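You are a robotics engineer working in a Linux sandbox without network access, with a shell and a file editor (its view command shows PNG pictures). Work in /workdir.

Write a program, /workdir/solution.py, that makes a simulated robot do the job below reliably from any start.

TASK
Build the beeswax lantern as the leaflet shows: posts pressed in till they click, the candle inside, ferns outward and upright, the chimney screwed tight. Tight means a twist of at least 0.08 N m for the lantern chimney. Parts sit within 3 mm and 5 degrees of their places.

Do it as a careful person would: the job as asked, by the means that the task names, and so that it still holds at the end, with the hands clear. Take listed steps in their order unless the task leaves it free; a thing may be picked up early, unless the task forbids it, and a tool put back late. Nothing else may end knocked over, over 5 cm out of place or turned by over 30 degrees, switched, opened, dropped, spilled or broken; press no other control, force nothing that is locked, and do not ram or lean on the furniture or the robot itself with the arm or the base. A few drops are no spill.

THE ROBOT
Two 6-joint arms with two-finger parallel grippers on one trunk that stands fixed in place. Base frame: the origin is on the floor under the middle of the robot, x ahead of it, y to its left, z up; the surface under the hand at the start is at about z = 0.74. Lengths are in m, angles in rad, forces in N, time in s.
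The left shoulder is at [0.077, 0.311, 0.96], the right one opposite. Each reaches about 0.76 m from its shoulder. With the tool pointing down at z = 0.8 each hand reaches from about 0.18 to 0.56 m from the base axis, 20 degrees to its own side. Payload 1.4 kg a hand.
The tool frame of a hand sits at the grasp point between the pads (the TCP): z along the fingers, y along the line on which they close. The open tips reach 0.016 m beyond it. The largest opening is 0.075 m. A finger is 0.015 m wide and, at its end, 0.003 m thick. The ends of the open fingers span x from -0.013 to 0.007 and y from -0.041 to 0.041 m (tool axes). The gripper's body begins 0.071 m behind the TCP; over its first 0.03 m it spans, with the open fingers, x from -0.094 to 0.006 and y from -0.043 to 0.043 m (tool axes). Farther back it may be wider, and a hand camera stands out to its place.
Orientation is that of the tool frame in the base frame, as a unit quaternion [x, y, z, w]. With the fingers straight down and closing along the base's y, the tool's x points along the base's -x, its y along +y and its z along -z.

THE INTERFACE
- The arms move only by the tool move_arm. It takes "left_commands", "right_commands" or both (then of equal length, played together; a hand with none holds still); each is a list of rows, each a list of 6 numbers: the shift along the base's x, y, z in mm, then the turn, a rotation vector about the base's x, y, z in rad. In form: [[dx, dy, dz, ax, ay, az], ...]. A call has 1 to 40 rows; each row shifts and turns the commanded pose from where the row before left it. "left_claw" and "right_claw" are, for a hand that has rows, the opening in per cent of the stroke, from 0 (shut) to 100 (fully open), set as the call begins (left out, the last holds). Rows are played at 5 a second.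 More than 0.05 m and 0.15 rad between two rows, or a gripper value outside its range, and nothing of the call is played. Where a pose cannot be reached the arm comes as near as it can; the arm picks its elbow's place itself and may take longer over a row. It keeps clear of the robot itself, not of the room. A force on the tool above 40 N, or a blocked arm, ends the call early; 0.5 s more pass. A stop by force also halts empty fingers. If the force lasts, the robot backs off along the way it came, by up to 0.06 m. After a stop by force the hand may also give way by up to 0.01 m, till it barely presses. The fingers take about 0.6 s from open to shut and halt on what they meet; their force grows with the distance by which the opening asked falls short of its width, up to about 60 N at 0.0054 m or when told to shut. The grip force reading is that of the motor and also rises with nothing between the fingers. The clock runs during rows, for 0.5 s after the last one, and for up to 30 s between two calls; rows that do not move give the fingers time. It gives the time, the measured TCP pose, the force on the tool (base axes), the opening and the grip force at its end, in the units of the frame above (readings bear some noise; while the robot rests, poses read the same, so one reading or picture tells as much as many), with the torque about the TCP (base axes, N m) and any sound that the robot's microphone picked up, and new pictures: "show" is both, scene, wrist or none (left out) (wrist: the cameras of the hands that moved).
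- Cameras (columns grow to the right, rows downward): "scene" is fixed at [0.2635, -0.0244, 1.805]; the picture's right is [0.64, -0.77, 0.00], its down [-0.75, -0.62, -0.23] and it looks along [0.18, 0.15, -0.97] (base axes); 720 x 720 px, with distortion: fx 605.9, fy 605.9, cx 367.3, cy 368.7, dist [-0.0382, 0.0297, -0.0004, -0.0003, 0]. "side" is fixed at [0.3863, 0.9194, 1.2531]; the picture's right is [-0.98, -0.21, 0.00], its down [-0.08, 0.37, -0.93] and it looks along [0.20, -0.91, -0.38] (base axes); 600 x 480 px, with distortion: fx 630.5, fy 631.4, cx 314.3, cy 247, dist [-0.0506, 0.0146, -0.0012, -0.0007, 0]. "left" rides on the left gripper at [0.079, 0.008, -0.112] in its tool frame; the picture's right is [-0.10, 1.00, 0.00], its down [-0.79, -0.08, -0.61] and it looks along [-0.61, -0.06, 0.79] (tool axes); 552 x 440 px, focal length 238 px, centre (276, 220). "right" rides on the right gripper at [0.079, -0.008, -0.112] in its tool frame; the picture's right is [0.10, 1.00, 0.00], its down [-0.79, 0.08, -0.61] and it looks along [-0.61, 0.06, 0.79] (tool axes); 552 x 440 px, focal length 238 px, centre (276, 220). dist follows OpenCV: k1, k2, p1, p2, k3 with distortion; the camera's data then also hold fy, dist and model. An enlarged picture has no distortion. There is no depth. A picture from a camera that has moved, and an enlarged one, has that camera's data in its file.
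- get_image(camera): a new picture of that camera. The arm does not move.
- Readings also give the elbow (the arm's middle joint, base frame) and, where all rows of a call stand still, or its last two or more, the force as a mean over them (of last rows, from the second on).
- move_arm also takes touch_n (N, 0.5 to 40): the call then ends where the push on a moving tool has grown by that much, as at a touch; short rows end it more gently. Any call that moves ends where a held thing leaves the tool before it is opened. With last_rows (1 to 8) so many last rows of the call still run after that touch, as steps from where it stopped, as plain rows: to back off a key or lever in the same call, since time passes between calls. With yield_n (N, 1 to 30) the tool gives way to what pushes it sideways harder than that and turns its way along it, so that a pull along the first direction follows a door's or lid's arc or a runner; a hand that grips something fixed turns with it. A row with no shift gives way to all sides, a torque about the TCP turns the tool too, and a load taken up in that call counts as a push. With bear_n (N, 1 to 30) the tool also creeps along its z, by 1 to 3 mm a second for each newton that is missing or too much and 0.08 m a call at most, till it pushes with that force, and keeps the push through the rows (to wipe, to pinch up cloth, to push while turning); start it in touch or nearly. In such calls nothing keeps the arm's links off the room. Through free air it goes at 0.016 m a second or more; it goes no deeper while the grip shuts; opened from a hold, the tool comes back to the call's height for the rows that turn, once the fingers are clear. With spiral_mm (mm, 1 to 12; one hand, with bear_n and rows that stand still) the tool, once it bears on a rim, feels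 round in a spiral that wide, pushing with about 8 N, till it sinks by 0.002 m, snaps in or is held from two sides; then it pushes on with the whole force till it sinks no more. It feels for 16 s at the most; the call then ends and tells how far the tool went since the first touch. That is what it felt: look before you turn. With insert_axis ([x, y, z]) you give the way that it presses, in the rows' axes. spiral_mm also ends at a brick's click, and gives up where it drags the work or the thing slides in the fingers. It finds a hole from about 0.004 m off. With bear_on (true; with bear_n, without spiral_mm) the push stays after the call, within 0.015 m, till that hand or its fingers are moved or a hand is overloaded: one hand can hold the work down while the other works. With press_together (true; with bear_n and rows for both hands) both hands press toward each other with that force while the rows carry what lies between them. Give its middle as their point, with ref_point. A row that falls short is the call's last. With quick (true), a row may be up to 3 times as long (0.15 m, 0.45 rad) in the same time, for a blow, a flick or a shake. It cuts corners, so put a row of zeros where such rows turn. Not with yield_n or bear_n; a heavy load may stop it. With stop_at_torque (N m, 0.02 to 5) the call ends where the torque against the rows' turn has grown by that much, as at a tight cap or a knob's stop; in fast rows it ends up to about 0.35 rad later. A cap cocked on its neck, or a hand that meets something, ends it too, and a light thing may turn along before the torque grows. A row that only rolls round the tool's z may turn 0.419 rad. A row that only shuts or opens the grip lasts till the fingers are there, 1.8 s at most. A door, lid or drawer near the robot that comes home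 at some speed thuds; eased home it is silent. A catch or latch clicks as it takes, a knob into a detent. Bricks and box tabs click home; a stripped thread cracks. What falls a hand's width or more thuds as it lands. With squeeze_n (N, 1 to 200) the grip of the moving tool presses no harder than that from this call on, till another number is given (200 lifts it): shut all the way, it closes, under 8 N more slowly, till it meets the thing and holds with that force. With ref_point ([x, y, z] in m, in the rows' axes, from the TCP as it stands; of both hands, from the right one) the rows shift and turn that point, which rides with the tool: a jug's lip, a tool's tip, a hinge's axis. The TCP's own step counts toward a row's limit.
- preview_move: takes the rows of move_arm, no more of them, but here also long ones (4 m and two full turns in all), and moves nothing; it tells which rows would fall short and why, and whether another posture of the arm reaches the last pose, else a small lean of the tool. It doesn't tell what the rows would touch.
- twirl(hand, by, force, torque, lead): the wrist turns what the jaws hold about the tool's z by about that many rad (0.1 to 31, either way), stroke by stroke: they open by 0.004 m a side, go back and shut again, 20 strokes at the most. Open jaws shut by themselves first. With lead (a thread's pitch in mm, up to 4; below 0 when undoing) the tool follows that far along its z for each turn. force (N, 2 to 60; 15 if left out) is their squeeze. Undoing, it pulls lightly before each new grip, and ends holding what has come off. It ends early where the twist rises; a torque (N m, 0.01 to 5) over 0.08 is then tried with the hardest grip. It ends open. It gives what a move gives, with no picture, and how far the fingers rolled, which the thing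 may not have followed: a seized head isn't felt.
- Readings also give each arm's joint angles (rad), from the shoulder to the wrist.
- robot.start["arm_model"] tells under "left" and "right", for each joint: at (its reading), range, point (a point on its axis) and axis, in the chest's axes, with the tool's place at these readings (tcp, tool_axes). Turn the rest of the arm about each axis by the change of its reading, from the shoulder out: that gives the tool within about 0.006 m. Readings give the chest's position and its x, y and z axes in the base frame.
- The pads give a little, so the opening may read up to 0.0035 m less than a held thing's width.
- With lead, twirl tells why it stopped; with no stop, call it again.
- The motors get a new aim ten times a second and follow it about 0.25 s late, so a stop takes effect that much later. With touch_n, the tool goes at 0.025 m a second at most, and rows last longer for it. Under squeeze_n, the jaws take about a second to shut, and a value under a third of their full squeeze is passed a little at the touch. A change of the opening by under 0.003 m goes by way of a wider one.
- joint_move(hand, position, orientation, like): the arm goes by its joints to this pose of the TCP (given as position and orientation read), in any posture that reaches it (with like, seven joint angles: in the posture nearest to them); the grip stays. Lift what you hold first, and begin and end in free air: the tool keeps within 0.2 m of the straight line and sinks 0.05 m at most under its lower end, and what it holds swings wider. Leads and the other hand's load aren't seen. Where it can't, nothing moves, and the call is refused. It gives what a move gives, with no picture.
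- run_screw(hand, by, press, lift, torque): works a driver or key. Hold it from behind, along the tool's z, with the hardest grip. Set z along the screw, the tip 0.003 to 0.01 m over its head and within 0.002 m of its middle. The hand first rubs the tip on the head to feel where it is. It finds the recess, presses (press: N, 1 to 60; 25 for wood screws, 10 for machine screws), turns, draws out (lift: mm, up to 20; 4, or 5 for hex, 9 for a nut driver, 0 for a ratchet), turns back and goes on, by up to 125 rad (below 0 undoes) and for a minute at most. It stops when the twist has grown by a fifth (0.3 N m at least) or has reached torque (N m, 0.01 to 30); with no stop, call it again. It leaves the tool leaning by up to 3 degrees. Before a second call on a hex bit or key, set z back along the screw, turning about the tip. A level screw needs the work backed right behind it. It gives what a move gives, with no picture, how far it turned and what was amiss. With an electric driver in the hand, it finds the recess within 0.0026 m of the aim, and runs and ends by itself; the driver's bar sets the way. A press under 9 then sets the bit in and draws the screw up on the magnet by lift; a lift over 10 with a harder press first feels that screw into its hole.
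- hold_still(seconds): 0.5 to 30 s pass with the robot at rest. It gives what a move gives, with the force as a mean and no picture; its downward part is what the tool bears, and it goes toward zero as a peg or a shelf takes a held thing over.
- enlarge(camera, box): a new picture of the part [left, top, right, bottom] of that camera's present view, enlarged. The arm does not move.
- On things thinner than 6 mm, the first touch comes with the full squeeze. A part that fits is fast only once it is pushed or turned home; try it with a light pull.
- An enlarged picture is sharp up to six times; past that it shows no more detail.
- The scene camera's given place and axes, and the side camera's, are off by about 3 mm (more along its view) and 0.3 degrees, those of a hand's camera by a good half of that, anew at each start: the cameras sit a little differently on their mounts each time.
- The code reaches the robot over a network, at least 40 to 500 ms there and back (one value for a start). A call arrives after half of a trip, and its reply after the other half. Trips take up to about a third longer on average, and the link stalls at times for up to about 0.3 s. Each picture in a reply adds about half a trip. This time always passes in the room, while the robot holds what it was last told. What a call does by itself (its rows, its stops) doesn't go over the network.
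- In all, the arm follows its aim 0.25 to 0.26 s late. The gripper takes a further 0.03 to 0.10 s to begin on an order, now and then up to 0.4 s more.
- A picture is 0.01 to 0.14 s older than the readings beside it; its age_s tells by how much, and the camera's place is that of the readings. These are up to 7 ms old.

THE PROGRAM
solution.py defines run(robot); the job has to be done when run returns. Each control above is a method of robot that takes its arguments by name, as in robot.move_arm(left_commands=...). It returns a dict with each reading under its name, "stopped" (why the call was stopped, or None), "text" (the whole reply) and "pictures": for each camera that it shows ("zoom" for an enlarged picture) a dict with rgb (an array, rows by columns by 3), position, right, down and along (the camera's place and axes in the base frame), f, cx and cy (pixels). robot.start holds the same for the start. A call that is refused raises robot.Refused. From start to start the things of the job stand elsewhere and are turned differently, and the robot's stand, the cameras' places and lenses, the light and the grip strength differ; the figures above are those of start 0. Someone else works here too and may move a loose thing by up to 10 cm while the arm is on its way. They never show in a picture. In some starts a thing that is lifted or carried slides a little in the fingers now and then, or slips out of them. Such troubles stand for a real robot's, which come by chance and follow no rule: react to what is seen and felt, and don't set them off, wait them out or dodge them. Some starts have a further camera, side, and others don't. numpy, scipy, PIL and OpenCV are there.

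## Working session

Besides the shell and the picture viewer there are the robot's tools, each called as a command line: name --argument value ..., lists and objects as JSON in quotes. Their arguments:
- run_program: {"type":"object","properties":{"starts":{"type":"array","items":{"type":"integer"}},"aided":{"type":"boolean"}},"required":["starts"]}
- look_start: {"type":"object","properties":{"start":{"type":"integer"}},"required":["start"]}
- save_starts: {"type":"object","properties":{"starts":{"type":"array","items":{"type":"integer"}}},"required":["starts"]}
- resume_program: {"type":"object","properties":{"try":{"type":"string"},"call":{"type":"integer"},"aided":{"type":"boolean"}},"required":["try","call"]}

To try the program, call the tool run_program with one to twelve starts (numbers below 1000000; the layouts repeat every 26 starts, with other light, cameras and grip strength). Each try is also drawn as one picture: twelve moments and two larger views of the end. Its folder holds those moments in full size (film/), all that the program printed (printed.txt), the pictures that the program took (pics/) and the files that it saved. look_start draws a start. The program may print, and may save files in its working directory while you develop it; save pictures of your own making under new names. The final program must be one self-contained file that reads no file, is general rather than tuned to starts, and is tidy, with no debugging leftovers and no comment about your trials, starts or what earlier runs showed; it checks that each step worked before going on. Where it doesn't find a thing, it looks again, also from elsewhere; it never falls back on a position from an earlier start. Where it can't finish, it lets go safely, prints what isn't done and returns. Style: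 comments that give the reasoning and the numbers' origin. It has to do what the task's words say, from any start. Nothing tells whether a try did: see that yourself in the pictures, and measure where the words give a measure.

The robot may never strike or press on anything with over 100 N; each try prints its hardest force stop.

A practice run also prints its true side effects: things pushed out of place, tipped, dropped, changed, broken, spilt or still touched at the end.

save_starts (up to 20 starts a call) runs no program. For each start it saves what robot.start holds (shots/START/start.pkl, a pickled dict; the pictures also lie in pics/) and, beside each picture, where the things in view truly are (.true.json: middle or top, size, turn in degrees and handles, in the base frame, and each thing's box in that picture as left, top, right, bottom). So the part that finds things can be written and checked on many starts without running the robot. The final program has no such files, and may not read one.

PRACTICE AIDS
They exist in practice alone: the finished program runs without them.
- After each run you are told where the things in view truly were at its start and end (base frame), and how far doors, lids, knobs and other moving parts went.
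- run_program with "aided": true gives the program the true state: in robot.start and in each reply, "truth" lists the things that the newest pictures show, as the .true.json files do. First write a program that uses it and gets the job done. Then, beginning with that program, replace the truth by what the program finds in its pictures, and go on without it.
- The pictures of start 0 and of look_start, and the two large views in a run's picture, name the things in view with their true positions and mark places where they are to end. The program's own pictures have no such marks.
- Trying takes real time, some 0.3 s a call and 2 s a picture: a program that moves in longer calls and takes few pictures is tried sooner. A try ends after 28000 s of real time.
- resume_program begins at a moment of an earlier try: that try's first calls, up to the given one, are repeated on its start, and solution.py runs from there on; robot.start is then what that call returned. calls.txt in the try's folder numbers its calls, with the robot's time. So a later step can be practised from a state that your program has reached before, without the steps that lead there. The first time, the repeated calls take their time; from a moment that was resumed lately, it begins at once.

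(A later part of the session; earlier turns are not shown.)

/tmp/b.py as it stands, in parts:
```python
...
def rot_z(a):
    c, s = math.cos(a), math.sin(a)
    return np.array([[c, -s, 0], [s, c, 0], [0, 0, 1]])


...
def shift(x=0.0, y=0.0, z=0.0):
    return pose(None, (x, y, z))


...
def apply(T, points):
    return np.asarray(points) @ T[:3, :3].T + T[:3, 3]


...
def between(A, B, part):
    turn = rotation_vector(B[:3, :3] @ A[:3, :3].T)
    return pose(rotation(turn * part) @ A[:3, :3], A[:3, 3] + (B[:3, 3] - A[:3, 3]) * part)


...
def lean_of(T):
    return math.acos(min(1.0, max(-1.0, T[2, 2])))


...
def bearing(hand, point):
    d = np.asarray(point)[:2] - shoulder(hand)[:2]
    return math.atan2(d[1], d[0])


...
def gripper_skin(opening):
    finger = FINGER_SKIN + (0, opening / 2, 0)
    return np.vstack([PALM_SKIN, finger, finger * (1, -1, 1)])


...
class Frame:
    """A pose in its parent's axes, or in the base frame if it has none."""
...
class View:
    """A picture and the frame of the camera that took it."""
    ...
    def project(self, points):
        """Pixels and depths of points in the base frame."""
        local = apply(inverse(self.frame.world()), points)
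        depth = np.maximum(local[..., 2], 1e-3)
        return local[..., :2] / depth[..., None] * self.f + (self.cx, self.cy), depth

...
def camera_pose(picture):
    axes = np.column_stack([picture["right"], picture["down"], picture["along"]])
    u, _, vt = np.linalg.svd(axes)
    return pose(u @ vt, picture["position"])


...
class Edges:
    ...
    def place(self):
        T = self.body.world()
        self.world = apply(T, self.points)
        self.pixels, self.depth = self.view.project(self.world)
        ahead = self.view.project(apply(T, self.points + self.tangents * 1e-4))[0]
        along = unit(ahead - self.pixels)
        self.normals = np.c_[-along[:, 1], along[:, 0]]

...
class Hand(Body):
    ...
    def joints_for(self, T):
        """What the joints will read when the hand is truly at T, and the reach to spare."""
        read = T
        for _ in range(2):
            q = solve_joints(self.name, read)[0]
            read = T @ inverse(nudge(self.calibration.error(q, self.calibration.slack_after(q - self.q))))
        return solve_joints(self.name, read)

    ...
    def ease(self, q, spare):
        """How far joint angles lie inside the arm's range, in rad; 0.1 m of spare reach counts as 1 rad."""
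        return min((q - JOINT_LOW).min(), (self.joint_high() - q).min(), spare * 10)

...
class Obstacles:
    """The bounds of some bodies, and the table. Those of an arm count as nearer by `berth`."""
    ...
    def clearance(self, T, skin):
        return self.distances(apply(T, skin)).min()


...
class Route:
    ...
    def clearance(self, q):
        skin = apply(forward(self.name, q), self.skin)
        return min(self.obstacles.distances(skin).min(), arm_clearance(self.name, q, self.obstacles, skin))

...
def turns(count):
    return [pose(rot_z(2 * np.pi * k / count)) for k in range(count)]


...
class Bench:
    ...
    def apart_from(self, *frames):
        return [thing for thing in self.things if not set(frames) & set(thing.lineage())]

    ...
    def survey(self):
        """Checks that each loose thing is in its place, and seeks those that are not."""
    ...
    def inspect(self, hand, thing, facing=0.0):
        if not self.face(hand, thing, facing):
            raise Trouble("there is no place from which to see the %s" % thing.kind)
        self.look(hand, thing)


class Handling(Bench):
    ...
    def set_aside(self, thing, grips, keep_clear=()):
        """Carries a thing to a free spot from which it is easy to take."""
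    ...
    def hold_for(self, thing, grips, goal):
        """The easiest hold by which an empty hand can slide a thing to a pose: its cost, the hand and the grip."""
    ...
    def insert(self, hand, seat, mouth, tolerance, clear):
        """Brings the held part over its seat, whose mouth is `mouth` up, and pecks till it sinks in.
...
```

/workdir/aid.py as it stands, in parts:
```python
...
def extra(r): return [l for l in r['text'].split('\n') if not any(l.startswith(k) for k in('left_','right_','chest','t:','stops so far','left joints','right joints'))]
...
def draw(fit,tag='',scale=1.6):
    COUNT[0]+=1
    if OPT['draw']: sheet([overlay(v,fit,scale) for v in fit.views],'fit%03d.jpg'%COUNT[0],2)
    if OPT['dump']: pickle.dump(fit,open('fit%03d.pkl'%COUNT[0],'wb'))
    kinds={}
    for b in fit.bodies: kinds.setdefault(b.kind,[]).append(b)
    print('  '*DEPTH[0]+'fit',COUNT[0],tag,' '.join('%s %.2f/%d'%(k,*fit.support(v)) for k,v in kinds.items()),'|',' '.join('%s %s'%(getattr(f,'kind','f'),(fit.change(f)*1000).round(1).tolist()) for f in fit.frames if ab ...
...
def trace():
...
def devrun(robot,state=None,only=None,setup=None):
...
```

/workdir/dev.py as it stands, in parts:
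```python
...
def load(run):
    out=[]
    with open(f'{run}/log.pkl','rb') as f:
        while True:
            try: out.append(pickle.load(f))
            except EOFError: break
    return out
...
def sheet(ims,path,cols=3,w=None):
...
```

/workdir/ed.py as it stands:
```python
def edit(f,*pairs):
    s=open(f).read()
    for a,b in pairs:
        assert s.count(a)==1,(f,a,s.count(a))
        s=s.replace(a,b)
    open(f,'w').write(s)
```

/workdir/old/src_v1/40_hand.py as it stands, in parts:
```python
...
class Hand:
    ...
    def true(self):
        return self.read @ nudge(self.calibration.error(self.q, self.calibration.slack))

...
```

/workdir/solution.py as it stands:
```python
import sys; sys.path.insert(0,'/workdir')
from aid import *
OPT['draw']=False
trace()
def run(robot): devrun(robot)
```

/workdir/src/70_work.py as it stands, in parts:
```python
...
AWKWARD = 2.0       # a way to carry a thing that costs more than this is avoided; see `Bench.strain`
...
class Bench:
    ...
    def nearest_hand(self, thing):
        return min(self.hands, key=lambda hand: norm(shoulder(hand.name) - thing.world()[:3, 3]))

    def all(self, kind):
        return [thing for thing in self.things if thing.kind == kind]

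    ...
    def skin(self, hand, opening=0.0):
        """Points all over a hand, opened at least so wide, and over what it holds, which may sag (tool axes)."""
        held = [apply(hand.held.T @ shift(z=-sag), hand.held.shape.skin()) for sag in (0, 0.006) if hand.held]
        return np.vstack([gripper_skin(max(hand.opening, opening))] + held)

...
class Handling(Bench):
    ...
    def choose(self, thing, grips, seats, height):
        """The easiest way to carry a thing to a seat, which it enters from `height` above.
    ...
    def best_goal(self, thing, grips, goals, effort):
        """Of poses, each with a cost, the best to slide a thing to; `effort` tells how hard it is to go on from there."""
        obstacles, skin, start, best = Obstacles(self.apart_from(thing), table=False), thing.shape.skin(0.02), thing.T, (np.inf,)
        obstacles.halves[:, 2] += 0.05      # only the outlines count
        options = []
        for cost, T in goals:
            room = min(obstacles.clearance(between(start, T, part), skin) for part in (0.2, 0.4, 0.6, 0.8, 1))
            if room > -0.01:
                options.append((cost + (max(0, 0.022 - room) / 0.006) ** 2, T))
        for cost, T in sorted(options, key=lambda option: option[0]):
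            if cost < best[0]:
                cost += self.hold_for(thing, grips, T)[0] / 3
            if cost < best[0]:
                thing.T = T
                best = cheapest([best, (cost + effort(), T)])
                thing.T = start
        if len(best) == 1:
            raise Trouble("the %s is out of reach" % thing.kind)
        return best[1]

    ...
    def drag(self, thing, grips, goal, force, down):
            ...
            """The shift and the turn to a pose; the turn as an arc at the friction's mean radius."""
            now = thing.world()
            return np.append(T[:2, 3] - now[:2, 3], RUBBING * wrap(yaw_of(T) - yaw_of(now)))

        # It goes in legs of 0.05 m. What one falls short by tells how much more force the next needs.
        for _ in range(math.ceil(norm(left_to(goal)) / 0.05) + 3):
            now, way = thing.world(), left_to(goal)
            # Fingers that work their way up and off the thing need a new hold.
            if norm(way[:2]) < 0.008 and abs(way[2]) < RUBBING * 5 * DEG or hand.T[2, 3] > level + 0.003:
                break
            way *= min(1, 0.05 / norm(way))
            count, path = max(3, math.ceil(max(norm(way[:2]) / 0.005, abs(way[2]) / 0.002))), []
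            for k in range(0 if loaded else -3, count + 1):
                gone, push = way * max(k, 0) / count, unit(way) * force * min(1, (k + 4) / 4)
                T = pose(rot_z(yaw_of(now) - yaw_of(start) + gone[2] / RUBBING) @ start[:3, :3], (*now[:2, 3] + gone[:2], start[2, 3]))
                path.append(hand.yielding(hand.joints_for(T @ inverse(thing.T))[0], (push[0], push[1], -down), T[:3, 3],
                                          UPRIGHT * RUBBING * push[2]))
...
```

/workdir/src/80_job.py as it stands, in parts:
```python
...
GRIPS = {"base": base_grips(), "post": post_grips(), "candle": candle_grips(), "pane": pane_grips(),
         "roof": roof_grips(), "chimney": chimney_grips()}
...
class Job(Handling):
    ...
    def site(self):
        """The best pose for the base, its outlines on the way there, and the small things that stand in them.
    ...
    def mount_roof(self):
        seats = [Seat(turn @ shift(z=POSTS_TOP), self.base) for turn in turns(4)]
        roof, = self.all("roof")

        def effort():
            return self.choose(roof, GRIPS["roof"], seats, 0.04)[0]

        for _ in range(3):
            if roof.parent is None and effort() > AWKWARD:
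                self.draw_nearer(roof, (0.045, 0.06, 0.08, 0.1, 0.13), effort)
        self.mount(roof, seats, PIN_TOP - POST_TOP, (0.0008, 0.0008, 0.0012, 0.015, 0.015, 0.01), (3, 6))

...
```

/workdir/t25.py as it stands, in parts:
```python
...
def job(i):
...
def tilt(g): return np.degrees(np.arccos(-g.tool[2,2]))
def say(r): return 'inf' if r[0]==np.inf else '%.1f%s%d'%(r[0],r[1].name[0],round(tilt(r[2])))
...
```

```bash
cd /workdir && python3 - <<'EOF'
from aid import *
L=load('runs/040_start276')
for k in range(553,558):
    e=L[k]; print(k+1,e[0],e[1] if isinstance(e[1],(str,float)) else '',{a:(len(b) if isinstance(b,list) else b) for a,b in e[2].items()} if isinstance(e[2],dict) else e[2], e[3].get('t'),e[3].get('right_position'),e[3].get('right_gripper_width'),e[3].get('stopped'),extra(e[3]))
L=load('runs/040_start384')
for k in range(62,68):
    e=L[k]; print(k+1,e[0], e[3].get('t'),e[3].get('left_position'),e[3].get('left_wrist_force'),e[3].get('left_gripper_width'),e[3].get('stopped'),extra(e[3]))
for k,e in enumerate(L):
    if e[3].get('stopped'): print(k+1,e[3]['stopped'])
EOF
grep -v "^$" runs/040_start384/printed.txt | head -5; ls runs/040_start384 | grep -v "^fit\|^state"; cat dev.py | head -40
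```

```text
554 553 move_arm {'right_commands': 6, 'squeeze_n': 200, 'right_claw': 0.0} 1132.0 [0.5261, -0.373, 0.8409] 0.0037 None []
555 554 move_arm {'right_commands': 10} 1135.1 [0.5257, -0.3743, 0.8697] 0.0037 None []
556 555 move_arm {'right_commands': 9} 1137.8 [0.5254, -0.3727, 0.8985] 0.0037 None []
557 556 move_arm {'right_commands': 30} 1142.6 [0.4474, -0.0908, 1.0158] 0.0001 stopped in row 18 (right hand): the held thing left the tool; the commanded pose is now the measured one ['heard: thud', 'stopped in row 18 (right hand): the held thing left the tool; the commanded pose is now the measured one']
558 557 joint_move {'hand': 'right', 'position': 3, 'orientation': 4, 'like': 7} 1143.7 [0.4469, -0.0903, 1.0158] 0.0001 None []
63 62 163.7 [0.5588, 0.0752, 0.7811] [-0.5, 0.7, 0.4] 0.0611 None []
64 63 164.7 [0.5555, 0.0755, 0.7777] [0.4, 0.3, 1.1] 0.0611 None []
65 64 166.7 [0.5588, 0.0754, 0.778] [3.7, -1.6, 1.5] 0.0486 None []
66 65 170.5 [0.5119, 0.0461, 0.7776] [10.6, 4.3, 2.8] 0.0487 None []
67 66 172.6 [0.4799, 0.0104, 0.7879] [-1.3, 0.9, 0.0] 0.0001 stopped in row 8 (left hand): the held thing left the tool; the commanded pose is now the measured one ['stopped in row 8 (left hand): the held thing left the tool; the commanded pose is now the measured one']
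68 67 173.5 [0.4807, 0.0099, 0.7881] [0.4, -0.1, -0.2] 0.0001 None []
67 stopped in row 8 (left hand): the held thing left the tool; the commanded pose is now the measured one
86 stopped in row 1 (left hand): the force on the tool passed its limit at 40 N (the readings are from after the stop); the commanded pose is now the measured one
ALL DONE 850
calls.txt
film.png
log.pkl
out.txt
printed.txt
solution.py
"""Development helpers (never part of the final program)."""
import pickle, json, glob, os, time
import numpy as np, cv2
from scipy.spatial.transform import Rotation as Ro
np.set_printoptions(precision=4,suppress=True,linewidth=170)
class Log:
    """Wraps the robot and keeps every call with its reply."""
    def __init__(s,robot):
        s.r=robot; s.start=robot.start; s.Refused=robot.Refused; s.n=0; s.f=open('log.pkl','wb'); s.tag=''
        s.dump('start',{},robot.start)
    def dump(s,name,kw,r):
        q={k:v for k,v in r.items() if k!='pictures'}
        q['pictures']={c:{k:v for k,v in p.items() if k!='rgb'} for c,p in r.get('pictures',{}).items()}
        pickle.dump((s.n,name,kw,q,s.tag),s.f); s.f.flush()
    def __getattr__(s,name):
        def call(**kw):
            r=getattr(s.r,name)(**kw); s.n+=1; s.dump(name,kw,r); return r
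        return call
def load(run):
    out=[]
    with open(f'{run}/log.pkl','rb') as f:
        while True:
            try: out.append(pickle.load(f))
            except EOFError: break
    return out
def pic(path):
    path=path.replace('.png','')
    p=json.load(open(path+'.json'))
    for k in('position','right','down','along','dist'):
        if k in p: p[k]=np.array(p[k])
    p['rgb']=cv2.imread(path+'.png')[:,:,::-1].copy()
    return p
def sheet(ims,path,cols=3,w=None):
    ims=[cv2.imread(i) if isinstance(i,str) else i for i in ims]
    if w: ims=[cv2.resize(i,(w,int(round(i.shape[0]*w/i.shape[1]))),interpolation=cv2.INTER_AREA) for i in ims]
    H=max(i.shape[0] for i in ims);W=max(i.shape[1] for i in ims)
    rows=(len(ims)+cols-1)//cols
    o=np.zeros((H*rows,W*cols,3),np.uint8)
    for k,i in enumerate(ims): o[k//cols*H:k//cols*H+i.shape[0],k%cols*W:k%cols*W+i.shape[1]]=i
    cv2.imwrite(path,o)
```

```bash
cd /workdir && cat > t52.py <<'EOF'
from t25 import *
def state(path):
    j=Job.__new__(Job); j.__dict__.update(pickle.load(open('/workdir/runs/'+path,'rb')))
    for t in j.things:
        if t.kind in SHAPES: t.shape=SHAPES[t.kind]
    return j
if __name__=='__main__':
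  j=state('040_start268/state_13.pkl'); roof,=j.all('roof'); h=j.hands[0]
  print(roof.T, lean_of(roof.T)/DEG, j.all('roof rest')[0].T[:3,3], j.all('leaflet')[0].T[:3,3], h.calibration.state[:6])
  ob=Obstacles(j.apart_from(roof),table=False)
  for g in GRIPS['roof']:
    res=[]
    for turn in turns(4):
        T=roof.T@turn@g.tool; q,sp=h.joints_for(T); res.append((sp,h.ease(q,sp),ob.clearance(T,gripper_skin(g.opening)),apply(T,PALM_SKIN)[:,2].min()-TABLE))
    print(round(tilt(g)),np.array(max(res)).round(3))
  print(say(j.hold_for(roof,HOOKS['roof'][0],roof.T)))
EOF
python3 t52.py; python3 - <<'EOF'
import cv2,json,glob
f=sorted(glob.glob('/workdir/shots/8/pics/*.png'))+sorted(glob.glob('/workdir/shots/34/pics/*.png')); print(f)
import sys; sys.path.insert(0,'/workdir')
from dev import sheet
ims=[]
for p in f:
    for t in json.load(open(p.replace('.png','.true.json'))):
        if isinstance(t,dict) and t['name']=='lantern roof':
            b=t['box']; im=cv2.imread(p); cx,cy=(b[0]+b[2])//2,(b[1]+b[3])//2; r=100
            im=cv2.copyMakeBorder(im,r,r,r,r,0)[int(cy):int(cy)+2*r,int(cx):int(cx)+2*r]; ims.append(cv2.resize(im,None,fx=2.5,fy=2.5,interpolation=cv2.INTER_CUBIC))
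sheet(ims[:3],'/workdir/v/f.jpg',3)
EOF
```

```text
[[ 0.5166  0.8547  0.0512  0.724 ]
 [-0.8561  0.5164  0.019   0.2884]
 [-0.0102 -0.0537  0.9985  0.7488]
 [ 0.      0.      0.      1.    ]] 3.132750556435985 [0.6518 0.2743 0.74  ] [ 0.748 -0.1    0.74 ] [ 0.001  -0.0025 -0.0021 -0.1045  0.021   0.0165]
15 [-0.114 -1.14   0.003  0.094]
15 [-0.12  -1.197  0.014  0.095]
5 [-0.129 -1.294  0.011  0.096]
5 [-0.121 -1.208  0.003  0.097]
25 [-0.09  -0.901  0.003  0.085]
25 [-0.081 -0.811  0.013  0.089]
35 [-0.067 -0.674  0.003  0.062]
35 [-0.044 -0.435  0.013  0.067]
45 [-0.046 -0.46   0.003  0.037]
45 [-0.008 -0.083  0.012  0.042]
15 [-0.054 -0.54   0.009  0.079]
15 [-0.076 -0.76   0.003  0.074]
3.0l48
['/workdir/shots/8/pics/000_left.png', '/workdir/shots/8/pics/000_right.png', '/workdir/shots/8/pics/000_scene.png', '/workdir/shots/8/pics/000_side.png', '/workdir/shots/34/pics/000_left.png', '/workdir/shots/34/pics/000_right.png', '/workdir/shots/34/pics/000_scene.png', '/workdir/shots/34/pics/000_side.png']Traceback (most recent call last):
  File "<stdin>", line 11, in <module>
  File "/workdir/dev.py", line 36, in sheet
    H=max(i.shape[0] for i in ims);W=max(i.shape[1] for i in ims)
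ValueError: max() iterable argument is empty
```

View /workdir/v/f.jpg

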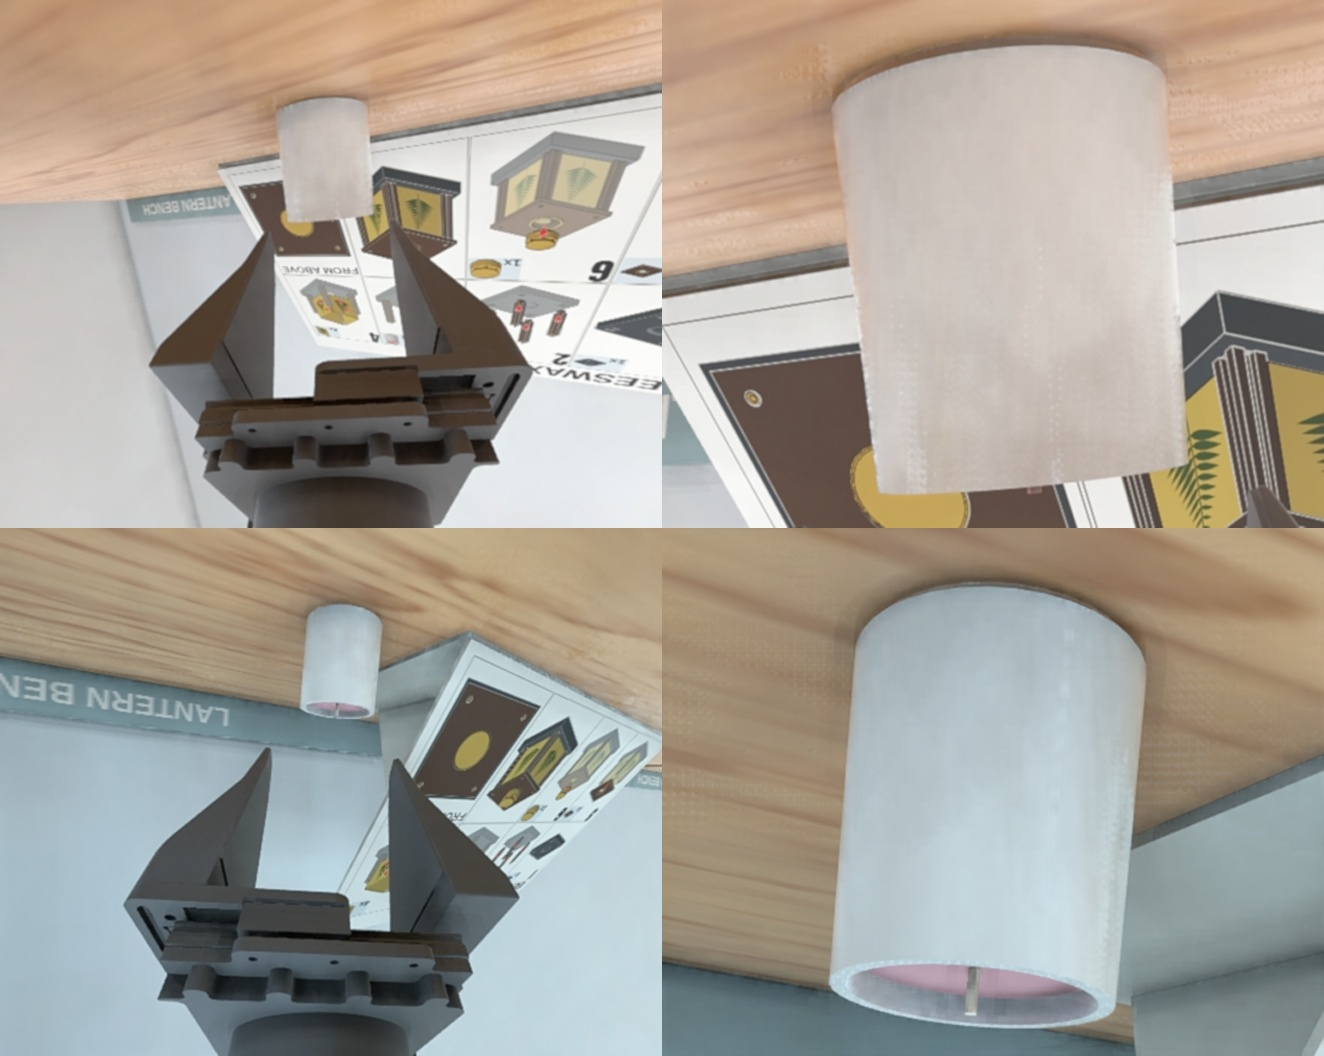

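```bash
cd /workdir && python3 - <<'EOF'
from aid import *
ims=[]
for i,c in ((8,'scene'),(8,'side'),(34,'side')):
    p=pickle.load(open('/workdir/shots/%d/start.pkl'%i,'rb'))['pictures'][c]; v=View(p,Frame(camera_pose(p)))
    cx,cy=v.project(np.array([[0.68,0.28,0.75]]))[0][0]; r=110
    im=cv2.copyMakeBorder(p['rgb'][:,:,::-1].copy(),r,r,r,r,0)[int(cy):int(cy)+2*r,int(cx):int(cx)+2*r]; ims.append(cv2.resize(im,None,fx=2.2,fy=2.2,interpolation=cv2.INTER_CUBIC))
sheet(ims,'/workdir/v/f.jpg',3)
EOF
cat src/35_survey.py
```

```text
# ---------------------------------------------------------------------------
# Finding things on the table
# ---------------------------------------------------------------------------
# A colour's tint is its log red/green, log blue/green and log green, less those
# of the table top; that takes out the light's strength and the camera's cast.
WOOD, SLATE, WALNUT = (0, 0, 0), (-0.41, 0.43, -0.53), (-0.08, 0.19, -0.67)
PINE, WAX, BRASS = (-0.19, 0.10, 0.07), (-0.13, -0.28, 0.14), (-0.08, -0.47, 0)
PINK, PAPER = (0.06, 0.45, 0.02), (-0.31, 0.35, 0.55)
TINT_SPREAD = (0.07, 0.09, 0.45)

# What gives a thing away: its tints, and the height and radius of their patch.
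CUES = {"base": ([SLATE], BASE_HEIGHT, 0.07), "roof": ([WALNUT], 0.012, 0.065),
        "candle": ([PINK], CANDLE_HEIGHT, 0.018), "chimney": ([BRASS], 0.035, 0.024),
        "pane holder": ([WAX, PINE], 0.05, 0.075), "post holder": ([PINE, WALNUT], 0.025, 0.075),
        "roof rest": ([PINE], 0.012, 0.05)}
PITCH = {"post holder": (0.048, 0, 0), "pane holder": (0, 0.04, 0)}     # from slot to slot
SYMMETRY = {"base": 4, "post": 4, "pane": 1, "roof": 4, "candle": 36, "chimney": 36,
            "pane holder": 2, "post holder": 2, "roof rest": 2}
FALLEN = (0.004, 0.005, 0.005, 0.06, 0.06, 0.01)        # the spread of a lying post's pose; one end may rest on something


def surveyed(thing):
    """The spread of a pose found from afar. The roof may lie tilted on its rest."""
    return (0.004, 0.004, 0.005, 0.06, 0.06, 0.04) if thing.kind == "roof" else (0.004, 0.004, 0.0002, 0.002, 0.002, 0.04)


def settled(thing):
    """A thing's pose once it has come to rest upright below where it is; the roof may lie on its 12 mm rest."""
    T = thing.world()
    return standing(*T[:2, 3], yaw_of(T), TABLE + 0.006 * (thing.kind == "roof"))


def tints(colours):
    red, green, blue = np.moveaxis(np.log(colours + 8), -1, 0)
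    return np.stack([red - green, blue - green, green], -1)


class Chart:
    """A view redrawn from straight above, on a grid over the table."""
    GRID = 0.004
    PLACES = np.stack(np.meshgrid(np.arange(0.16, 1.04, GRID), np.arange(-0.66, 0.66, GRID), indexing="ij"), -1)

    def __init__(self, view):
        self.view = view
        level, shown = self.level(0)
        # The table top fills most of the space ahead of the robot.
        ahead = shown & (abs(self.PLACES - (0.5, 0)) < (0.2, 0.5)).all(-1)
        self.table = np.median(level[ahead], 0) if ahead.any() else np.zeros(3)

    def level(self, height):
        pixels, depth = self.view.project(np.dstack([self.PLACES, np.full(self.PLACES.shape[:2], TABLE + height)]))
        return tints(self.view.colours(np.clip(pixels, -9, 9999))), self.view.inside(pixels) & (depth > 0.02)

    def likeness(self, tint, height):
        level, shown = self.level(height)
        return np.float32(np.exp(-0.5 * (((level - self.table - tint) / TINT_SPREAD) ** 2).sum(-1)) * shown)

    def offsets(self, reach):
        steps = np.arange(-round(reach / self.GRID), round(reach / self.GRID) + 1) * self.GRID
        return np.stack(np.meshgrid(steps, steps, indexing="ij"), -1)

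    @staticmethod
    def mean_over(values, region):
        return cv2.filter2D(values, -1, np.float32(region / region.sum()), borderType=cv2.BORDER_CONSTANT)

    def patches(self, colours, height, taken):
        """The likeness to any of the tints, leaving out what the bodies in `taken` cover."""
        likeness = np.max([self.likeness(tint, height) for tint in colours], 0)
        cells = np.nonzero(likeness > 0.05)
        pixels = self.view.project(np.c_[self.PLACES[cells], np.full(len(cells[0]), TABLE + height)])[0]
        likeness[cells] *= unhidden(self.view.frame.world()[:3, 3], self.view.on_level(pixels, TABLE), taken)
        return likeness

    def spots(self, colours, height, radius, taken):
        """The likeliest places of a round patch."""
        likeness, distance = self.patches(colours, height, taken), norm(self.offsets(radius * 1.6), axis=-1)
        score = self.mean_over(likeness, distance < radius) - self.mean_over(likeness, abs(distance / radius - 1.4) < 0.2)
        found = []
        while len(found) < 4 and score.max() > max([0.04] + [0.4 * s for s, _ in found]):
            found.append((score.max(), self.PLACES[np.unravel_index(score.argmax(), score.shape)]))
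            score[norm(self.PLACES - found[-1][1], axis=-1) < radius] = 0
        return [place for _, place in found]

    def leaflet(self):
        """The pose of the leaflet's lower edge: paper behind it, table top before it and at its ends."""
        paper, wood = self.likeness(PAPER, 0), self.likeness(WOOD, 0)
        best = (0.7, None)
        for yaw in np.arange(-45, 46, 2.5) * DEG:
            back, along = np.moveaxis(self.offsets(0.25) @ rot_z(yaw)[:2, :2], -1, 0)
            sheet, ends = abs(along) < 0.21, abs(abs(along) - 0.225) < 0.015
            score = (self.mean_over(paper - wood, sheet & (abs(back - 0.025) < 0.025))
                     + self.mean_over(wood - paper, sheet & (abs(back + 0.012) < 0.012))
                     + self.mean_over(wood - paper, ends & (abs(back - 0.015) < 0.015)) / 2)
            if score.max() > best[0]:
                best = (score.max(), standing(*self.PLACES[np.unravel_index(score.argmax(), score.shape)], yaw))
        return best[1]

    def front_edge(self):
        """The least x from which the table top is seen to go on."""
        middle = abs(self.PLACES[0, :, 1]) < 0.4
        wooden = (self.likeness(WOOD, 0)[:, middle] > 0.4).mean(1) > 0.35
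        return self.PLACES[np.convolve(wooden, np.ones(4), "valid").argmax(), 0, 0]

    def match(self, thing, family, others, T, spread, tries):
        """How well the view shows a thing near a pose, and at which."""
        thing.T = T
        share, count = Fit([self.view], family, others, {thing: spread}).locate(thing, tries, 0.002).support()
        return share * min(1, count / 40), thing.T

    def find_fallen(self, post, others, front_edge):
        """Lays a post along the dark bar, on the table or on the base, that it matches best; returns how well it does."""
        base, = [thing for thing in others if thing.kind == "base"]
        dark = self.patches([WALNUT], 2 * POST_HALF, [thing for thing in others if thing is not base])
        dark *= (self.PLACES[..., 0] > front_edge) & (abs(self.PLACES[..., 1]) < 0.55)
        bars = []
        for yaw in np.arange(0, 180, 6) * DEG:
            along, across = abs(np.moveaxis(self.offsets(0.06) @ rot_z(yaw)[:2, :2], -1, 0))
            bar, beside = (along < 0.055) & (across < POST_HALF), (along < 0.055) & (abs(across - 0.018) < 0.005)
            score = self.mean_over(dark, bar) - self.mean_over(dark, beside)
            bars.append((score.max(), *self.PLACES[np.unravel_index(score.argmax(), score.shape)], yaw))
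        options = []
        for _, x, y, yaw in sorted(bars, reverse=True)[:6]:
            on_base = abs(apply(inverse(base.T), (x, y, 0))[:2]).max() < BASE_HALF
            T = standing(x, y, yaw, TABLE + POST_HALF + BASE_HEIGHT * on_base) @ pose(rot_y(np.pi / 2)) @ shift(z=-POST_MIDDLE)
            options.append(self.match(post, [post], others, T, FALLEN, 12))
        score, post.T = max(options, key=lambda option: option[0])
        return score

    def find(self, thing, family, others):
        """Puts a thing, with what rides on it, where the view shows it best; returns how well it does."""
        before, options = thing.T, [(0.0, thing.T)]
        period = 2 * np.pi / (SYMMETRY[thing.kind] if len(family) in (1, 5) else 1)
        for member in family:
            if member.kind in CUES:
                colours, height, radius = CUES[member.kind]
                spread = (radius / 5, radius / 5, 0.0002, 0.002, 0.002, 0.06)
                for place in self.spots(colours, height + member.world()[2, 3] - TABLE, radius, others):
                    # Of turns that look alike, the one nearest to the last known is taken.
                    for turn in wrap(np.arange(0, period - 0.01, 10 * DEG), period):
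                        T = standing(*place, yaw_of(before) + turn, before[2, 3])
                        options.append(self.match(thing, family, others, T, spread, 1))
                    if max(score for score, _ in options) > 0.7:
                        break
        score, thing.T = max(options, key=lambda option: option[0])
        if score:
            # A holder matches nearly as well some slots farther on.
            slots = {tuple(np.multiply(PITCH.get(thing.kind, (0, 0, 0)), k)) for k in range(-3, 4)}
            poses = [thing.T @ shift(*slot) for slot in slots]
            options = [self.match(thing, family, others, T, surveyed(thing), 12) for T in poses]
            score, thing.T = max(options, key=lambda option: option[0])
        return score
```

View /workdir/v/f.jpg

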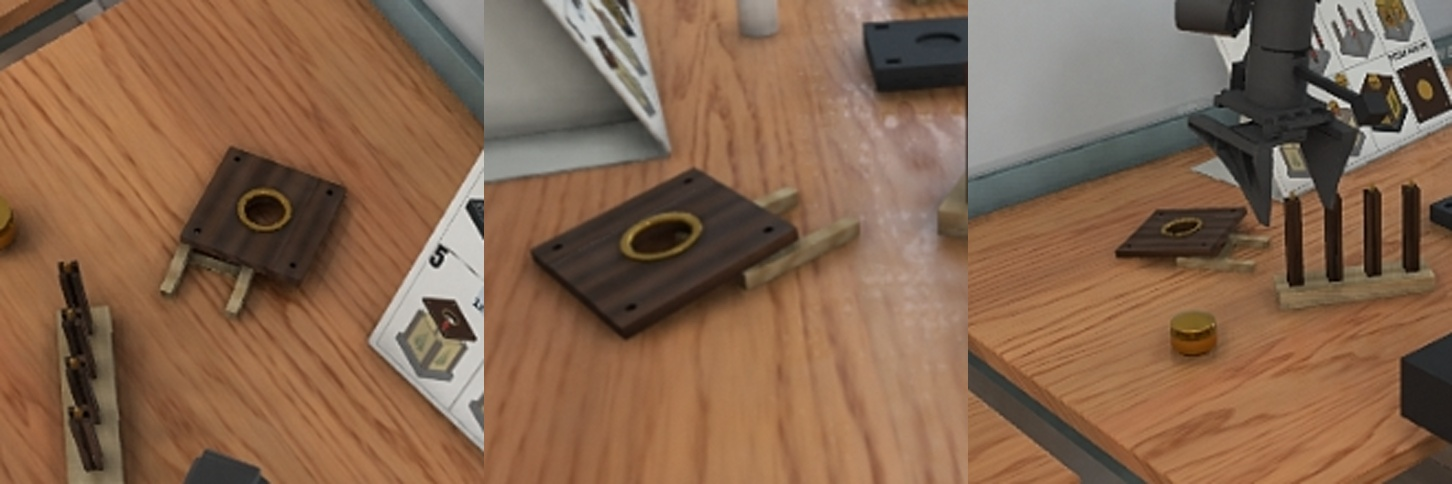

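```bash
cd /workdir && grep -n "#8[0-9] \|#7[4-9] \|#9[0-2] " -A0 runs/040_start384/out.txt | grep -v "^--" | sed 's/^[0-9]*: *//; s/  */ /g' | cut -c1-200; python3 - <<'EOF'
from aid import *
L=load('runs/040_start384')
for k in range(82,88):
    e=L[k]; print(k,e[1], e[3].get('t'),e[3].get('left_position'),e[3].get('left_wrist_force'),e[3].get('left_gripper_width'),np.array(e[2].get('left_commands',[[0]]))[:2].round(3).tolist(),e[3].get('left_joint angles'))
EOF
grep -h "take(.*roof" runs/03[46]*/out.txt runs/040*/out.txt | sed 's/^ *//; s/ #.*//' | sort | uniq -c
```

```text
#76 l [549.3 107.8 790.8] lag [ 6 -17 -2 3 11 7] F [-0.3 0. 1.4] w 0.0609 0.1 
#80 l [549.1 108.5 773.9] lag [ -1 -11 -9 8 -2 1] F [-0.4 0.3 0.9] w 0.0609 0.1 
#81 l [545.4 110. 771.4] lag [ 0 -12 0 1 -4 1] F [-3.3 1.2 0.9] w 0.0609 0.1 
#82 l claw 0.000 [547.7 106.9 771.3] lag [ 2 -12 2 -15 -12 5] F [-2.5 0.3 1.2] w 0.0487 52.0 
#83 l [512.4 82.7 771.9] lag [ -64 -21 -42 -146 141 27] F [9.6 5. 3.3] w 0.048 47.7 
#84 l [480.2 58.5 774. ] lag [ -70 -24 -44 -140 163 27] F [10.5 10.5 9.9] w 0.0469 41.8 
#87 l [459.2 69.5 806.6] lag [ 3 17 7 -2 -3 1] F [ 0.8 -1.3 -1.3] w 0.0 38.3 
#88 l [ 250.2 461.3 1020.8] lag [ 3 6 -5 -3 2 2] F [1.5 0.4 1.3] w 0.0 38.7 
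#91 l claw 0.061 [477.4 51.4 833.1] lag [ 0 -8 -1 2 -5 0] F [-0.8 0.5 1.1] w 0.0609 0.1 
82 move_arm 201.1 [0.5431, 0.1019, 0.779] [-2.5, 0.3, 1.2] 0.0487 [[-0.0, 0.0, 0.0, 0.0, 0.0, 0.0], [-0.0, 0.0, 0.0, 0.0, 0.0, 0.0]] [0.325, 1.073, 0.0, 1.007, 0.796, 1.503, 0.545]
83 move_arm 204.8 [0.5078, 0.0769, 0.7798] [9.6, 5.0, 3.3] 0.048 [[-18.4, -6.6, -6.0, -0.016, 0.065, -0.023], [-16.6, -7.8, -1.7, -0.02, 0.059, -0.025]] [0.391, 0.967, 0.0, 1.213, 0.696, 1.492, 0.55]
84 move_arm 207.9 [0.4745, 0.0522, 0.7811] [10.5, 10.5, 9.9] 0.0469 [[-1.6, 0.1, -0.1, 0.001, 0.017, 0.01], [-3.6, -2.3, 0.2, -0.002, -0.002, -0.008]] [0.466, 0.887, 0.0, 1.358, 0.623, 1.501, 0.565]
85 move_arm 208.7 [0.453, 0.0632, 0.7858] [-1.6, 1.2, 2.4] 0.0 [[-2.8, 0.0, -0.1, 0.002, 0.034, 0.012], [-3.6, -2.2, 0.2, -0.002, -0.002, -0.008]] [0.473, 0.867, 0.0, 1.367, 0.723, 1.513, 0.527]
86 joint_move 209.5 [0.4561, 0.062, 0.7861] [1.2, -0.7, 0.7] 0.0 [[0]] [0.471, 0.866, 0.0, 1.367, 0.712, 1.511, 0.529]
87 move_arm 212.0 [0.4552, 0.0653, 0.8129] [0.8, -1.3, -1.3] 0.0 [[7.1, 1.0, 10.1, -0.008, -0.024, 0.008], [-0.1, 0.1, 3.7, 0.0, 0.0, -0.0]] [0.468, 0.824, 0.0, 1.33, 0.801, 1.513, 0.527]
     11 > take(left,roof,grip(tilt 15))
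      6 > take(left,roof,grip(tilt 25))
      7 > take(left,roof,grip(tilt 35))
      7 > take(left,roof,grip(tilt 45))
```

```bash
cd /workdir && python3 - <<'EOF'
from ed import edit
edit('src/70_work.py',
('''        obstacles, skin, start, best = Obstacles(self.apart_from(thing), table=False), thing.shape.skin(0.02), thing.T, (np.inf,)
        obstacles.halves[:, 2] += 0.05      # only the outlines count
        options = []
        for cost, T in goals:
            room = min(obstacles.clearance(between(start, T, part), skin) for part in (0.2, 0.4, 0.6, 0.8, 1))
            if room > -0.01:
                options.append((cost + (max(0, 0.022 - room) / 0.006) ** 2, T))
''','''        skin, start, options, best = thing.shape.skin(0.02), thing.T, [], (np.inf,)
        # The roof's rest may come along a little, as a thing may end up to 0.05 m from its place.
        rests = self.all(thing.kind + " rest")
        for spared, extra, longest in [((), 0.0, np.inf)] + [(rests, 2.0, 0.04)] * len(rests):
            obstacles = Obstacles(self.apart_from(thing, *spared), table=False)
            obstacles.halves[:, 2] += 0.05      # only the outlines count
            for cost, T in goals:
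                room = min(obstacles.clearance(between(start, T, part), skin) for part in (0.2, 0.4, 0.6, 0.8, 1))
                if room > -0.01 and gap(start, T)[0] < longest:
                    options.append((cost + extra + (max(0, 0.022 - room) / 0.006) ** 2, T))
'''),
('hand.T[2, 3] > level + 0.003','hand.T[2, 3] > level + 0.002'))
edit('src/80_job.py',
('''            return self.choose(roof, GRIPS["roof"], seats, 0.04)[0]
''','''            """A place that is still out of reach is no worse than another draw."""
            return min(self.choose(roof, GRIPS["roof"], seats, 0.04)[0], 5 * AWKWARD)
'''),
('(0.045, 0.06, 0.08, 0.1, 0.13)','(0.035, 0.05, 0.07, 0.1, 0.13)'))
EOF
cat > t53.py <<'EOF'
"""roof feasibility with radial shifts"""
from t25 import *
for i in map(int,sys.argv[1:]):
  out='%2d'%i; t0=time.time()
  for extra in (0,0.012):
    j=job(i); j.base.T=j.site()[0]; roof,=j.all('roof'); h=j.nearest_hand(roof)
    j.things=[t for t in j.things if t.kind not in('post','pane','candle')]
    d=rot_z(bearing(h.name,roof.T[:3,3]))@(extra,0,0)
    for t in j.things:
        if t.kind in CUES or t.kind=='leaflet': t.T=shift(*d)@t.T
    def mount(part,seats,mouth,tol,forces,clear=0.028):
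        global out
        r=j.choose(part,GRIPS[part.kind],seats,mouth+clear); out+=' '+say(r)
    def drag(t,grips,goal,*a,**k):
        global out
        out+=' DRAG %.0fmm '%(gap(t.T,goal)[0]*1000)+say(j.hold_for(t,grips,goal)); t.T=goal
    j.drag=drag; j.mount=mount; out+=' |'
    try: j.mount_roof()
    except Trouble as e: out+=' !!'+str(e)
  print(out,'%.0fs'%(time.time()-t0),flush=True)
EOF
(timeout 560 python3 t53.py 8 1 0 2 3 4 5 7 9 10 11 12 6 > /tmp/a.txt 2>&1 &) ; timeout 560 python3 t53.py 13 14 15 16 17 18 19 20 21 22 23 24 25; sleep 5; cat /tmp/a.txt
```

```text
13 | 0.4l35 | 0.4l35 2s
14 | 0.8l35 | 0.8l45 4s
15 | 0.0l15 | 0.0l15 2s
16 | 0.5l45 | 0.5l45 3s
17 | 0.1l15 | 0.1l15 2s
18 | 0.0l15 | 0.0l15 2s
19 | 0.0l15 | 0.1l15 2s
20 | 0.4l35 | 0.5l45 3s
21 | 0.7l45 | 0.9l15 4s
22 | 0.4l35 | 0.4l35 3s
23 | 0.0l15 | 0.0l15 2s
24 | 0.4l35 | 0.4l35 2s
25 | DRAG 50mm 3.1l54 0.6l45 | DRAG 50mm 3.4l54 0.9l45 69s
 8 | 0.6l45 | 0.9l45 3s
 1 | 0.9l45 | DRAG 35mm 2.8l48 0.5l45 33s
 0 | 0.1l15 | 0.2l15 3s
 2 | 0.8l15 | 0.8l15 4s
 3 | 0.0l15 | 0.0l15 2s
 4 | 0.2l25 | 0.2l25 3s
 5 | 0.4l35 | 0.4l35 3s
 7 | 0.0l15 | 0.1l15 2s
 9 | 0.0l15 | 0.1l15 2s
10 | 1.0l25 | 1.1l35 3s
11 | 0.5l35 | 0.5l45 3s
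12 | 0.5l45 | 0.5l45 3s
```

```bash
cd /workdir && cat /tmp/a.txt | tail -1; grep -h -A1 "pinch(.*roof" runs/03[46]*/out.txt runs/040*/out.txt | grep -o "tilt [0-9]*\| w 0.[0-9]*" | paste - - | sort | awk '{printf "%s:%s ",$2,$4}'; echo; cat > t54.py <<'EOF'
from t52 import *
j=state('040_start268/state_13.pkl'); t0=time.time()
def mount(part,seats,mouth,tol,forces,clear=0.028): print(say(j.choose(part,GRIPS[part.kind],seats,mouth+clear)))
def drag(t,grips,goal,*a,**k): print('DRAG',(goal[:3,3]-t.T[:3,3])*1000,say(j.hold_for(t,grips,goal))); t.T=goal
j.drag=drag; j.mount=mount; j.mount_roof(); print(time.time()-t0)
EOF
python3 t54.py
```

```text
12 | 0.5l45 | 0.5l45 3s
15:0.045 15:0.0451 15:0.0451 15:0.0452 15:0.0453 15:0.0454 15:0.0455 15:0.0455 15:0.0457 15:0.0457 15:0.0457 25:0.0452 25:0.0452 25:0.0453 25:0.0453 25:0.0456 25:0.0457 35:0.0448 35:0.0453 35:0.0456 35:0.0456 35:0.0456 35:0.0462 35:0.0463 45:0.0451 45:0.0456 45:0.0457 45:0.0457 45:0.0458 45:0.0462 45:0.047 
DRAG [-23.9437  25.5284   0.    ] 3.1l48
0.9l45
20.498382091522217
```

```bash
cd /workdir && pkill -f t53.py; cat > e41.py <<'EOF'
import sys; sys.path.insert(0,'/workdir')
from aid import *
OPT['draw']=False
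trace()
def mount(j,part,*a,**k): j.set_aside(part,GRIPS[part.kind])
def again(j):
    j.survey(); c,=j.all('roof'); j.inspect(j.nearest_hand(c),c)
Job.mount=mount; Job.again=again
Job.steps=lambda j:[j.look_round,j.bring_base,j.mount_roof,j.again]
def run(robot): devrun(robot)
EOF
cp e41.py solution.py
```

```text
(no output)
```

run_program --starts '[268,242,294,209]'

```text
start 268: the program ran to its end; ended at 457 s after 207 calls; force stops 0; side effects: ln rest was pushed out of place; picture: runs/041_start268/film.png
truly, at the start (base frame, m): lantern base middle [0.467, -0.053, 0.753], turned -1.0 degrees; votive candle middle [0.642, -0.198, 0.765], turned 143.0 degrees; beeswax pane middle [0.337, -0.332, 0.8], turned -72.0 degrees; beeswax pane middle [0.375, -0.32, 0.8], turned -72.0 degrees; beeswax pane middle [0.413, -0.307, 0.8], turned -72.0 degrees; beeswax pane middle [0.451, -0.295, 0.8], turned -72.0 degrees; lantern roof middle [0.722, 0.289, 0.756], turned -148.0 degrees; lantern post middle [0.498, 0.285, 0.814], turned -120.0 degrees; lantern post middle [0.475, 0.243, 0.814], turned -120.0 degrees; lantern post middle [0.451, 0.201, 0.814], turned -120.0 degrees; lantern post middle [0.427, 0.16, 0.814], turned -120.0 degrees; lantern chimney middle [0.486, 0.444, 0.762], turned -97.0 degrees; pane holder middle [0.394, -0.314, 0.753], turned -72.0 degrees; post holder middle [0.463, 0.222, 0.75], turned -120.0 degrees
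truly, at the end (base frame, m): lantern base middle [0.307, -0.052, 0.753], turned 0.0 degrees; votive candle middle [0.642, -0.198, 0.765], turned 143.0 degrees; beeswax pane middle [0.337, -0.332, 0.8], turned -72.0 degrees; beeswax pane middle [0.375, -0.32, 0.8], turned -72.0 degrees; beeswax pane middle [0.413, -0.307, 0.8], turned -72.0 degrees; beeswax pane middle [0.451, -0.295, 0.8], turned -72.0 degrees; lantern roof middle [0.492, 0.02, 0.746], turned 173.0 degrees; lantern post middle [0.562, 0.28, 0.762], turned -89.0 degrees; lantern post middle [0.473, 0.243, 0.814], turned -119.0 degrees; lantern post middle [0.449, 0.201, 0.814], turned -119.0 degrees; lantern post middle [0.426, 0.159, 0.814], turned -119.0 degrees; lantern chimney middle [0.486, 0.444, 0.762], turned -97.0 degrees; pane holder middle [0.394, -0.314, 0.753], turned -72.0 degrees; post holder middle [0.461, 0.223, 0.75], turned -119.0 degrees; roof rest middle [0.58, 0.349, 0.746], turned -48.0 degrees
ALL DONE 205

start 242: the program ran to its end; ended at 375 s after 141 calls; force stops 1, the hardest at 52 N; side effects: ln rest was pushed out of place; picture: runs/041_start242/film.png
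truly, at the start (base frame, m): lantern base middle [0.467, -0.053, 0.753], turned -2.0 degrees; votive candle middle [0.641, -0.199, 0.765], turned 143.0 degrees; beeswax pane middle [0.337, -0.333, 0.8], turned -72.0 degrees; beeswax pane middle [0.375, -0.32, 0.8], turned -72.0 degrees; beeswax pane middle [0.413, -0.307, 0.8], turned -72.0 degrees; beeswax pane middle [0.45, -0.295, 0.8], turned -72.0 degrees; lantern roof middle [0.722, 0.289, 0.756], turned -148.0 degrees; lantern post middle [0.498, 0.284, 0.814], turned -120.0 degrees; lantern post middle [0.475, 0.243, 0.814], turned -120.0 degrees; lantern post middle [0.451, 0.201, 0.814], turned -120.0 degrees; lantern post middle [0.427, 0.159, 0.814], turned -120.0 degrees; lantern chimney middle [0.487, 0.444, 0.762], turned -97.0 degrees; pane holder middle [0.394, -0.314, 0.753], turned -72.0 degrees; post holder middle [0.463, 0.222, 0.75], turned -120.0 degrees
truly, at the end (base frame, m): lantern base middle [0.306, -0.05, 0.753], turned -1.0 degrees; votive candle middle [0.641, -0.199, 0.765], turned 143.0 degrees; beeswax pane middle [0.337, -0.333, 0.8], turned -72.0 degrees; beeswax pane middle [0.375, -0.32, 0.8], turned -72.0 degrees; beeswax pane middle [0.413, -0.307, 0.8], turned -72.0 degrees; beeswax pane middle [0.45, -0.295, 0.8], turned -72.0 degrees; lantern roof middle [0.493, 0.019, 0.746], turned 176.0 degrees; lantern post middle [0.549, 0.282, 0.766], turned -93.0 degrees; lantern post middle [0.466, 0.244, 0.814], turned -116.0 degrees; lantern post middle [0.445, 0.201, 0.814], turned -116.0 degrees; lantern post middle [0.423, 0.158, 0.814], turned -116.0 degrees; lantern chimney middle [0.487, 0.444, 0.762], turned -97.0 degrees; pane holder middle [0.394, -0.314, 0.753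], turned -72.0 degrees; post holder middle [0.455, 0.222, 0.75], turned -116.0 degrees
ALL DONE 139

start 294: the program ran to its end; ended at 357 s after 171 calls; force stops 0; side effects: ln rest was pushed out of place; picture: runs/041_start294/film.png
truly, at the start (base frame, m): lantern base middle [0.467, -0.053, 0.753], turned -2.0 degrees; votive candle middle [0.641, -0.199, 0.765], turned 143.0 degrees; beeswax pane middle [0.337, -0.333, 0.8], turned -72.0 degrees; beeswax pane middle [0.375, -0.32, 0.8], turned -72.0 degrees; beeswax pane middle [0.413, -0.307, 0.8], turned -72.0 degrees; beeswax pane middle [0.45, -0.295, 0.8], turned -72.0 degrees; lantern roof middle [0.722, 0.289, 0.756], turned -148.0 degrees; lantern post middle [0.498, 0.284, 0.814], turned -120.0 degrees; lantern post middle [0.475, 0.243, 0.814], turned -120.0 degrees; lantern post middle [0.451, 0.201, 0.814], turned -120.0 degrees; lantern post middle [0.427, 0.159, 0.814], turned -120.0 degrees; lantern chimney middle [0.487, 0.444, 0.762], turned -97.0 degrees; pane holder middle [0.394, -0.314, 0.753], turned -72.0 degrees; post holder middle [0.463, 0.222, 0.75], turned -120.0 degrees
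truly, at the end (base frame, m): lantern base middle [0.316, -0.057, 0.753], turned 0.0 degrees; votive candle middle [0.641, -0.199, 0.765], turned 143.0 degrees; beeswax pane middle [0.337, -0.333, 0.8], turned -72.0 degrees; beeswax pane middle [0.375, -0.32, 0.8], turned -72.0 degrees; beeswax pane middle [0.413, -0.307, 0.8], turned -72.0 degrees; beeswax pane middle [0.45, -0.295, 0.8], turned -72.0 degrees; lantern roof middle [0.515, -0.05, 0.746], turned 180.0 degrees; lantern post middle [0.498, 0.284, 0.814], turned -117.0 degrees; lantern post middle [0.474, 0.243, 0.814], turned -120.0 degrees; lantern post middle [0.451, 0.201, 0.814], turned -120.0 degrees; lantern post middle [0.427, 0.159, 0.814], turned -120.0 degrees; lantern chimney middle [0.487, 0.444, 0.762], turned -97.0 degrees; pane holder middle [0.394, -0.314, 0.753], turned -72.0 degrees; post holder middle [0.463, 0.222, 0.75], turned -120.0 degrees; roof rest middle [0.55, 0.331, 0.746], turned -56.0 degrees
ALL DONE 169

start 209: the program ran to its end; ended at 196 s after 102 calls; force stops 0; side effects: none; picture: runs/041_start209/film.png
truly, at the start (base frame, m): lantern base middle [0.563, 0.1, 0.753], turned 158.0 degrees; votive candle middle [0.594, -0.047, 0.765], turned -65.0 degrees; beeswax pane middle [0.4, -0.25, 0.8], turned -74.0 degrees; beeswax pane middle [0.438, -0.239, 0.8], turned -74.0 degrees; beeswax pane middle [0.476, -0.228, 0.8], turned -74.0 degrees; beeswax pane middle [0.515, -0.216, 0.8], turned -74.0 degrees; lantern roof middle [0.734, 0.375, 0.746], turned 162.0 degrees; lantern post middle [0.409, 0.43, 0.814], turned -78.0 degrees; lantern post middle [0.419, 0.383, 0.814], turned -78.0 degrees; lantern post middle [0.429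, 0.336, 0.814], turned -78.0 degrees; lantern post middle [0.439, 0.289, 0.814], turned -78.0 degrees; lantern chimney middle [0.361, 0.114, 0.762], turned -94.0 degrees; post holder middle [0.424, 0.36, 0.75], turned -78.0 degrees; pane holder middle [0.457, -0.233, 0.753], turned -74.0 degrees; roof rest middle [0.603, 0.405, 0.746], turned -90.0 degrees
truly, at the end (base frame, m): lantern base middle [0.313, -0.04, 0.753], turned -178.0 degrees; votive candle middle [0.594, -0.047, 0.765], turned -65.0 degrees; beeswax pane middle [0.4, -0.25, 0.8], turned -74.0 degrees; beeswax pane middle [0.438, -0.239, 0.8], turned -74.0 degrees; beeswax pane middle [0.476, -0.228, 0.8], turned -74.0 degrees; beeswax pane middle [0.515, -0.216, 0.8], turned -74.0 degrees; lantern roof middle [0.501, 0.138, 0.746], turned 161.0 degrees; lantern post middle [0.409, 0.43, 0.814], turned -78.0 degrees; lantern post middle [0.419, 0.383, 0.814], turned -78.0 degrees; lantern post middle [0.429, 0.336, 0.814], turned -78.0 degrees; lantern post middle [0.439, 0.289, 0.814], turned -78.0 degrees; lantern chimney middle [0.255, 0.134, 0.762], turned -89.0 degrees; post holder middle [0.424, 0.36, 0.75], turned -78.0 degrees; pane holder middle [0.457, -0.233, 0.753], turned -74.0 degrees; roof rest middle [0.599, 0.406, 0.746], turned -93.0 degrees
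ALL DONE 100
```

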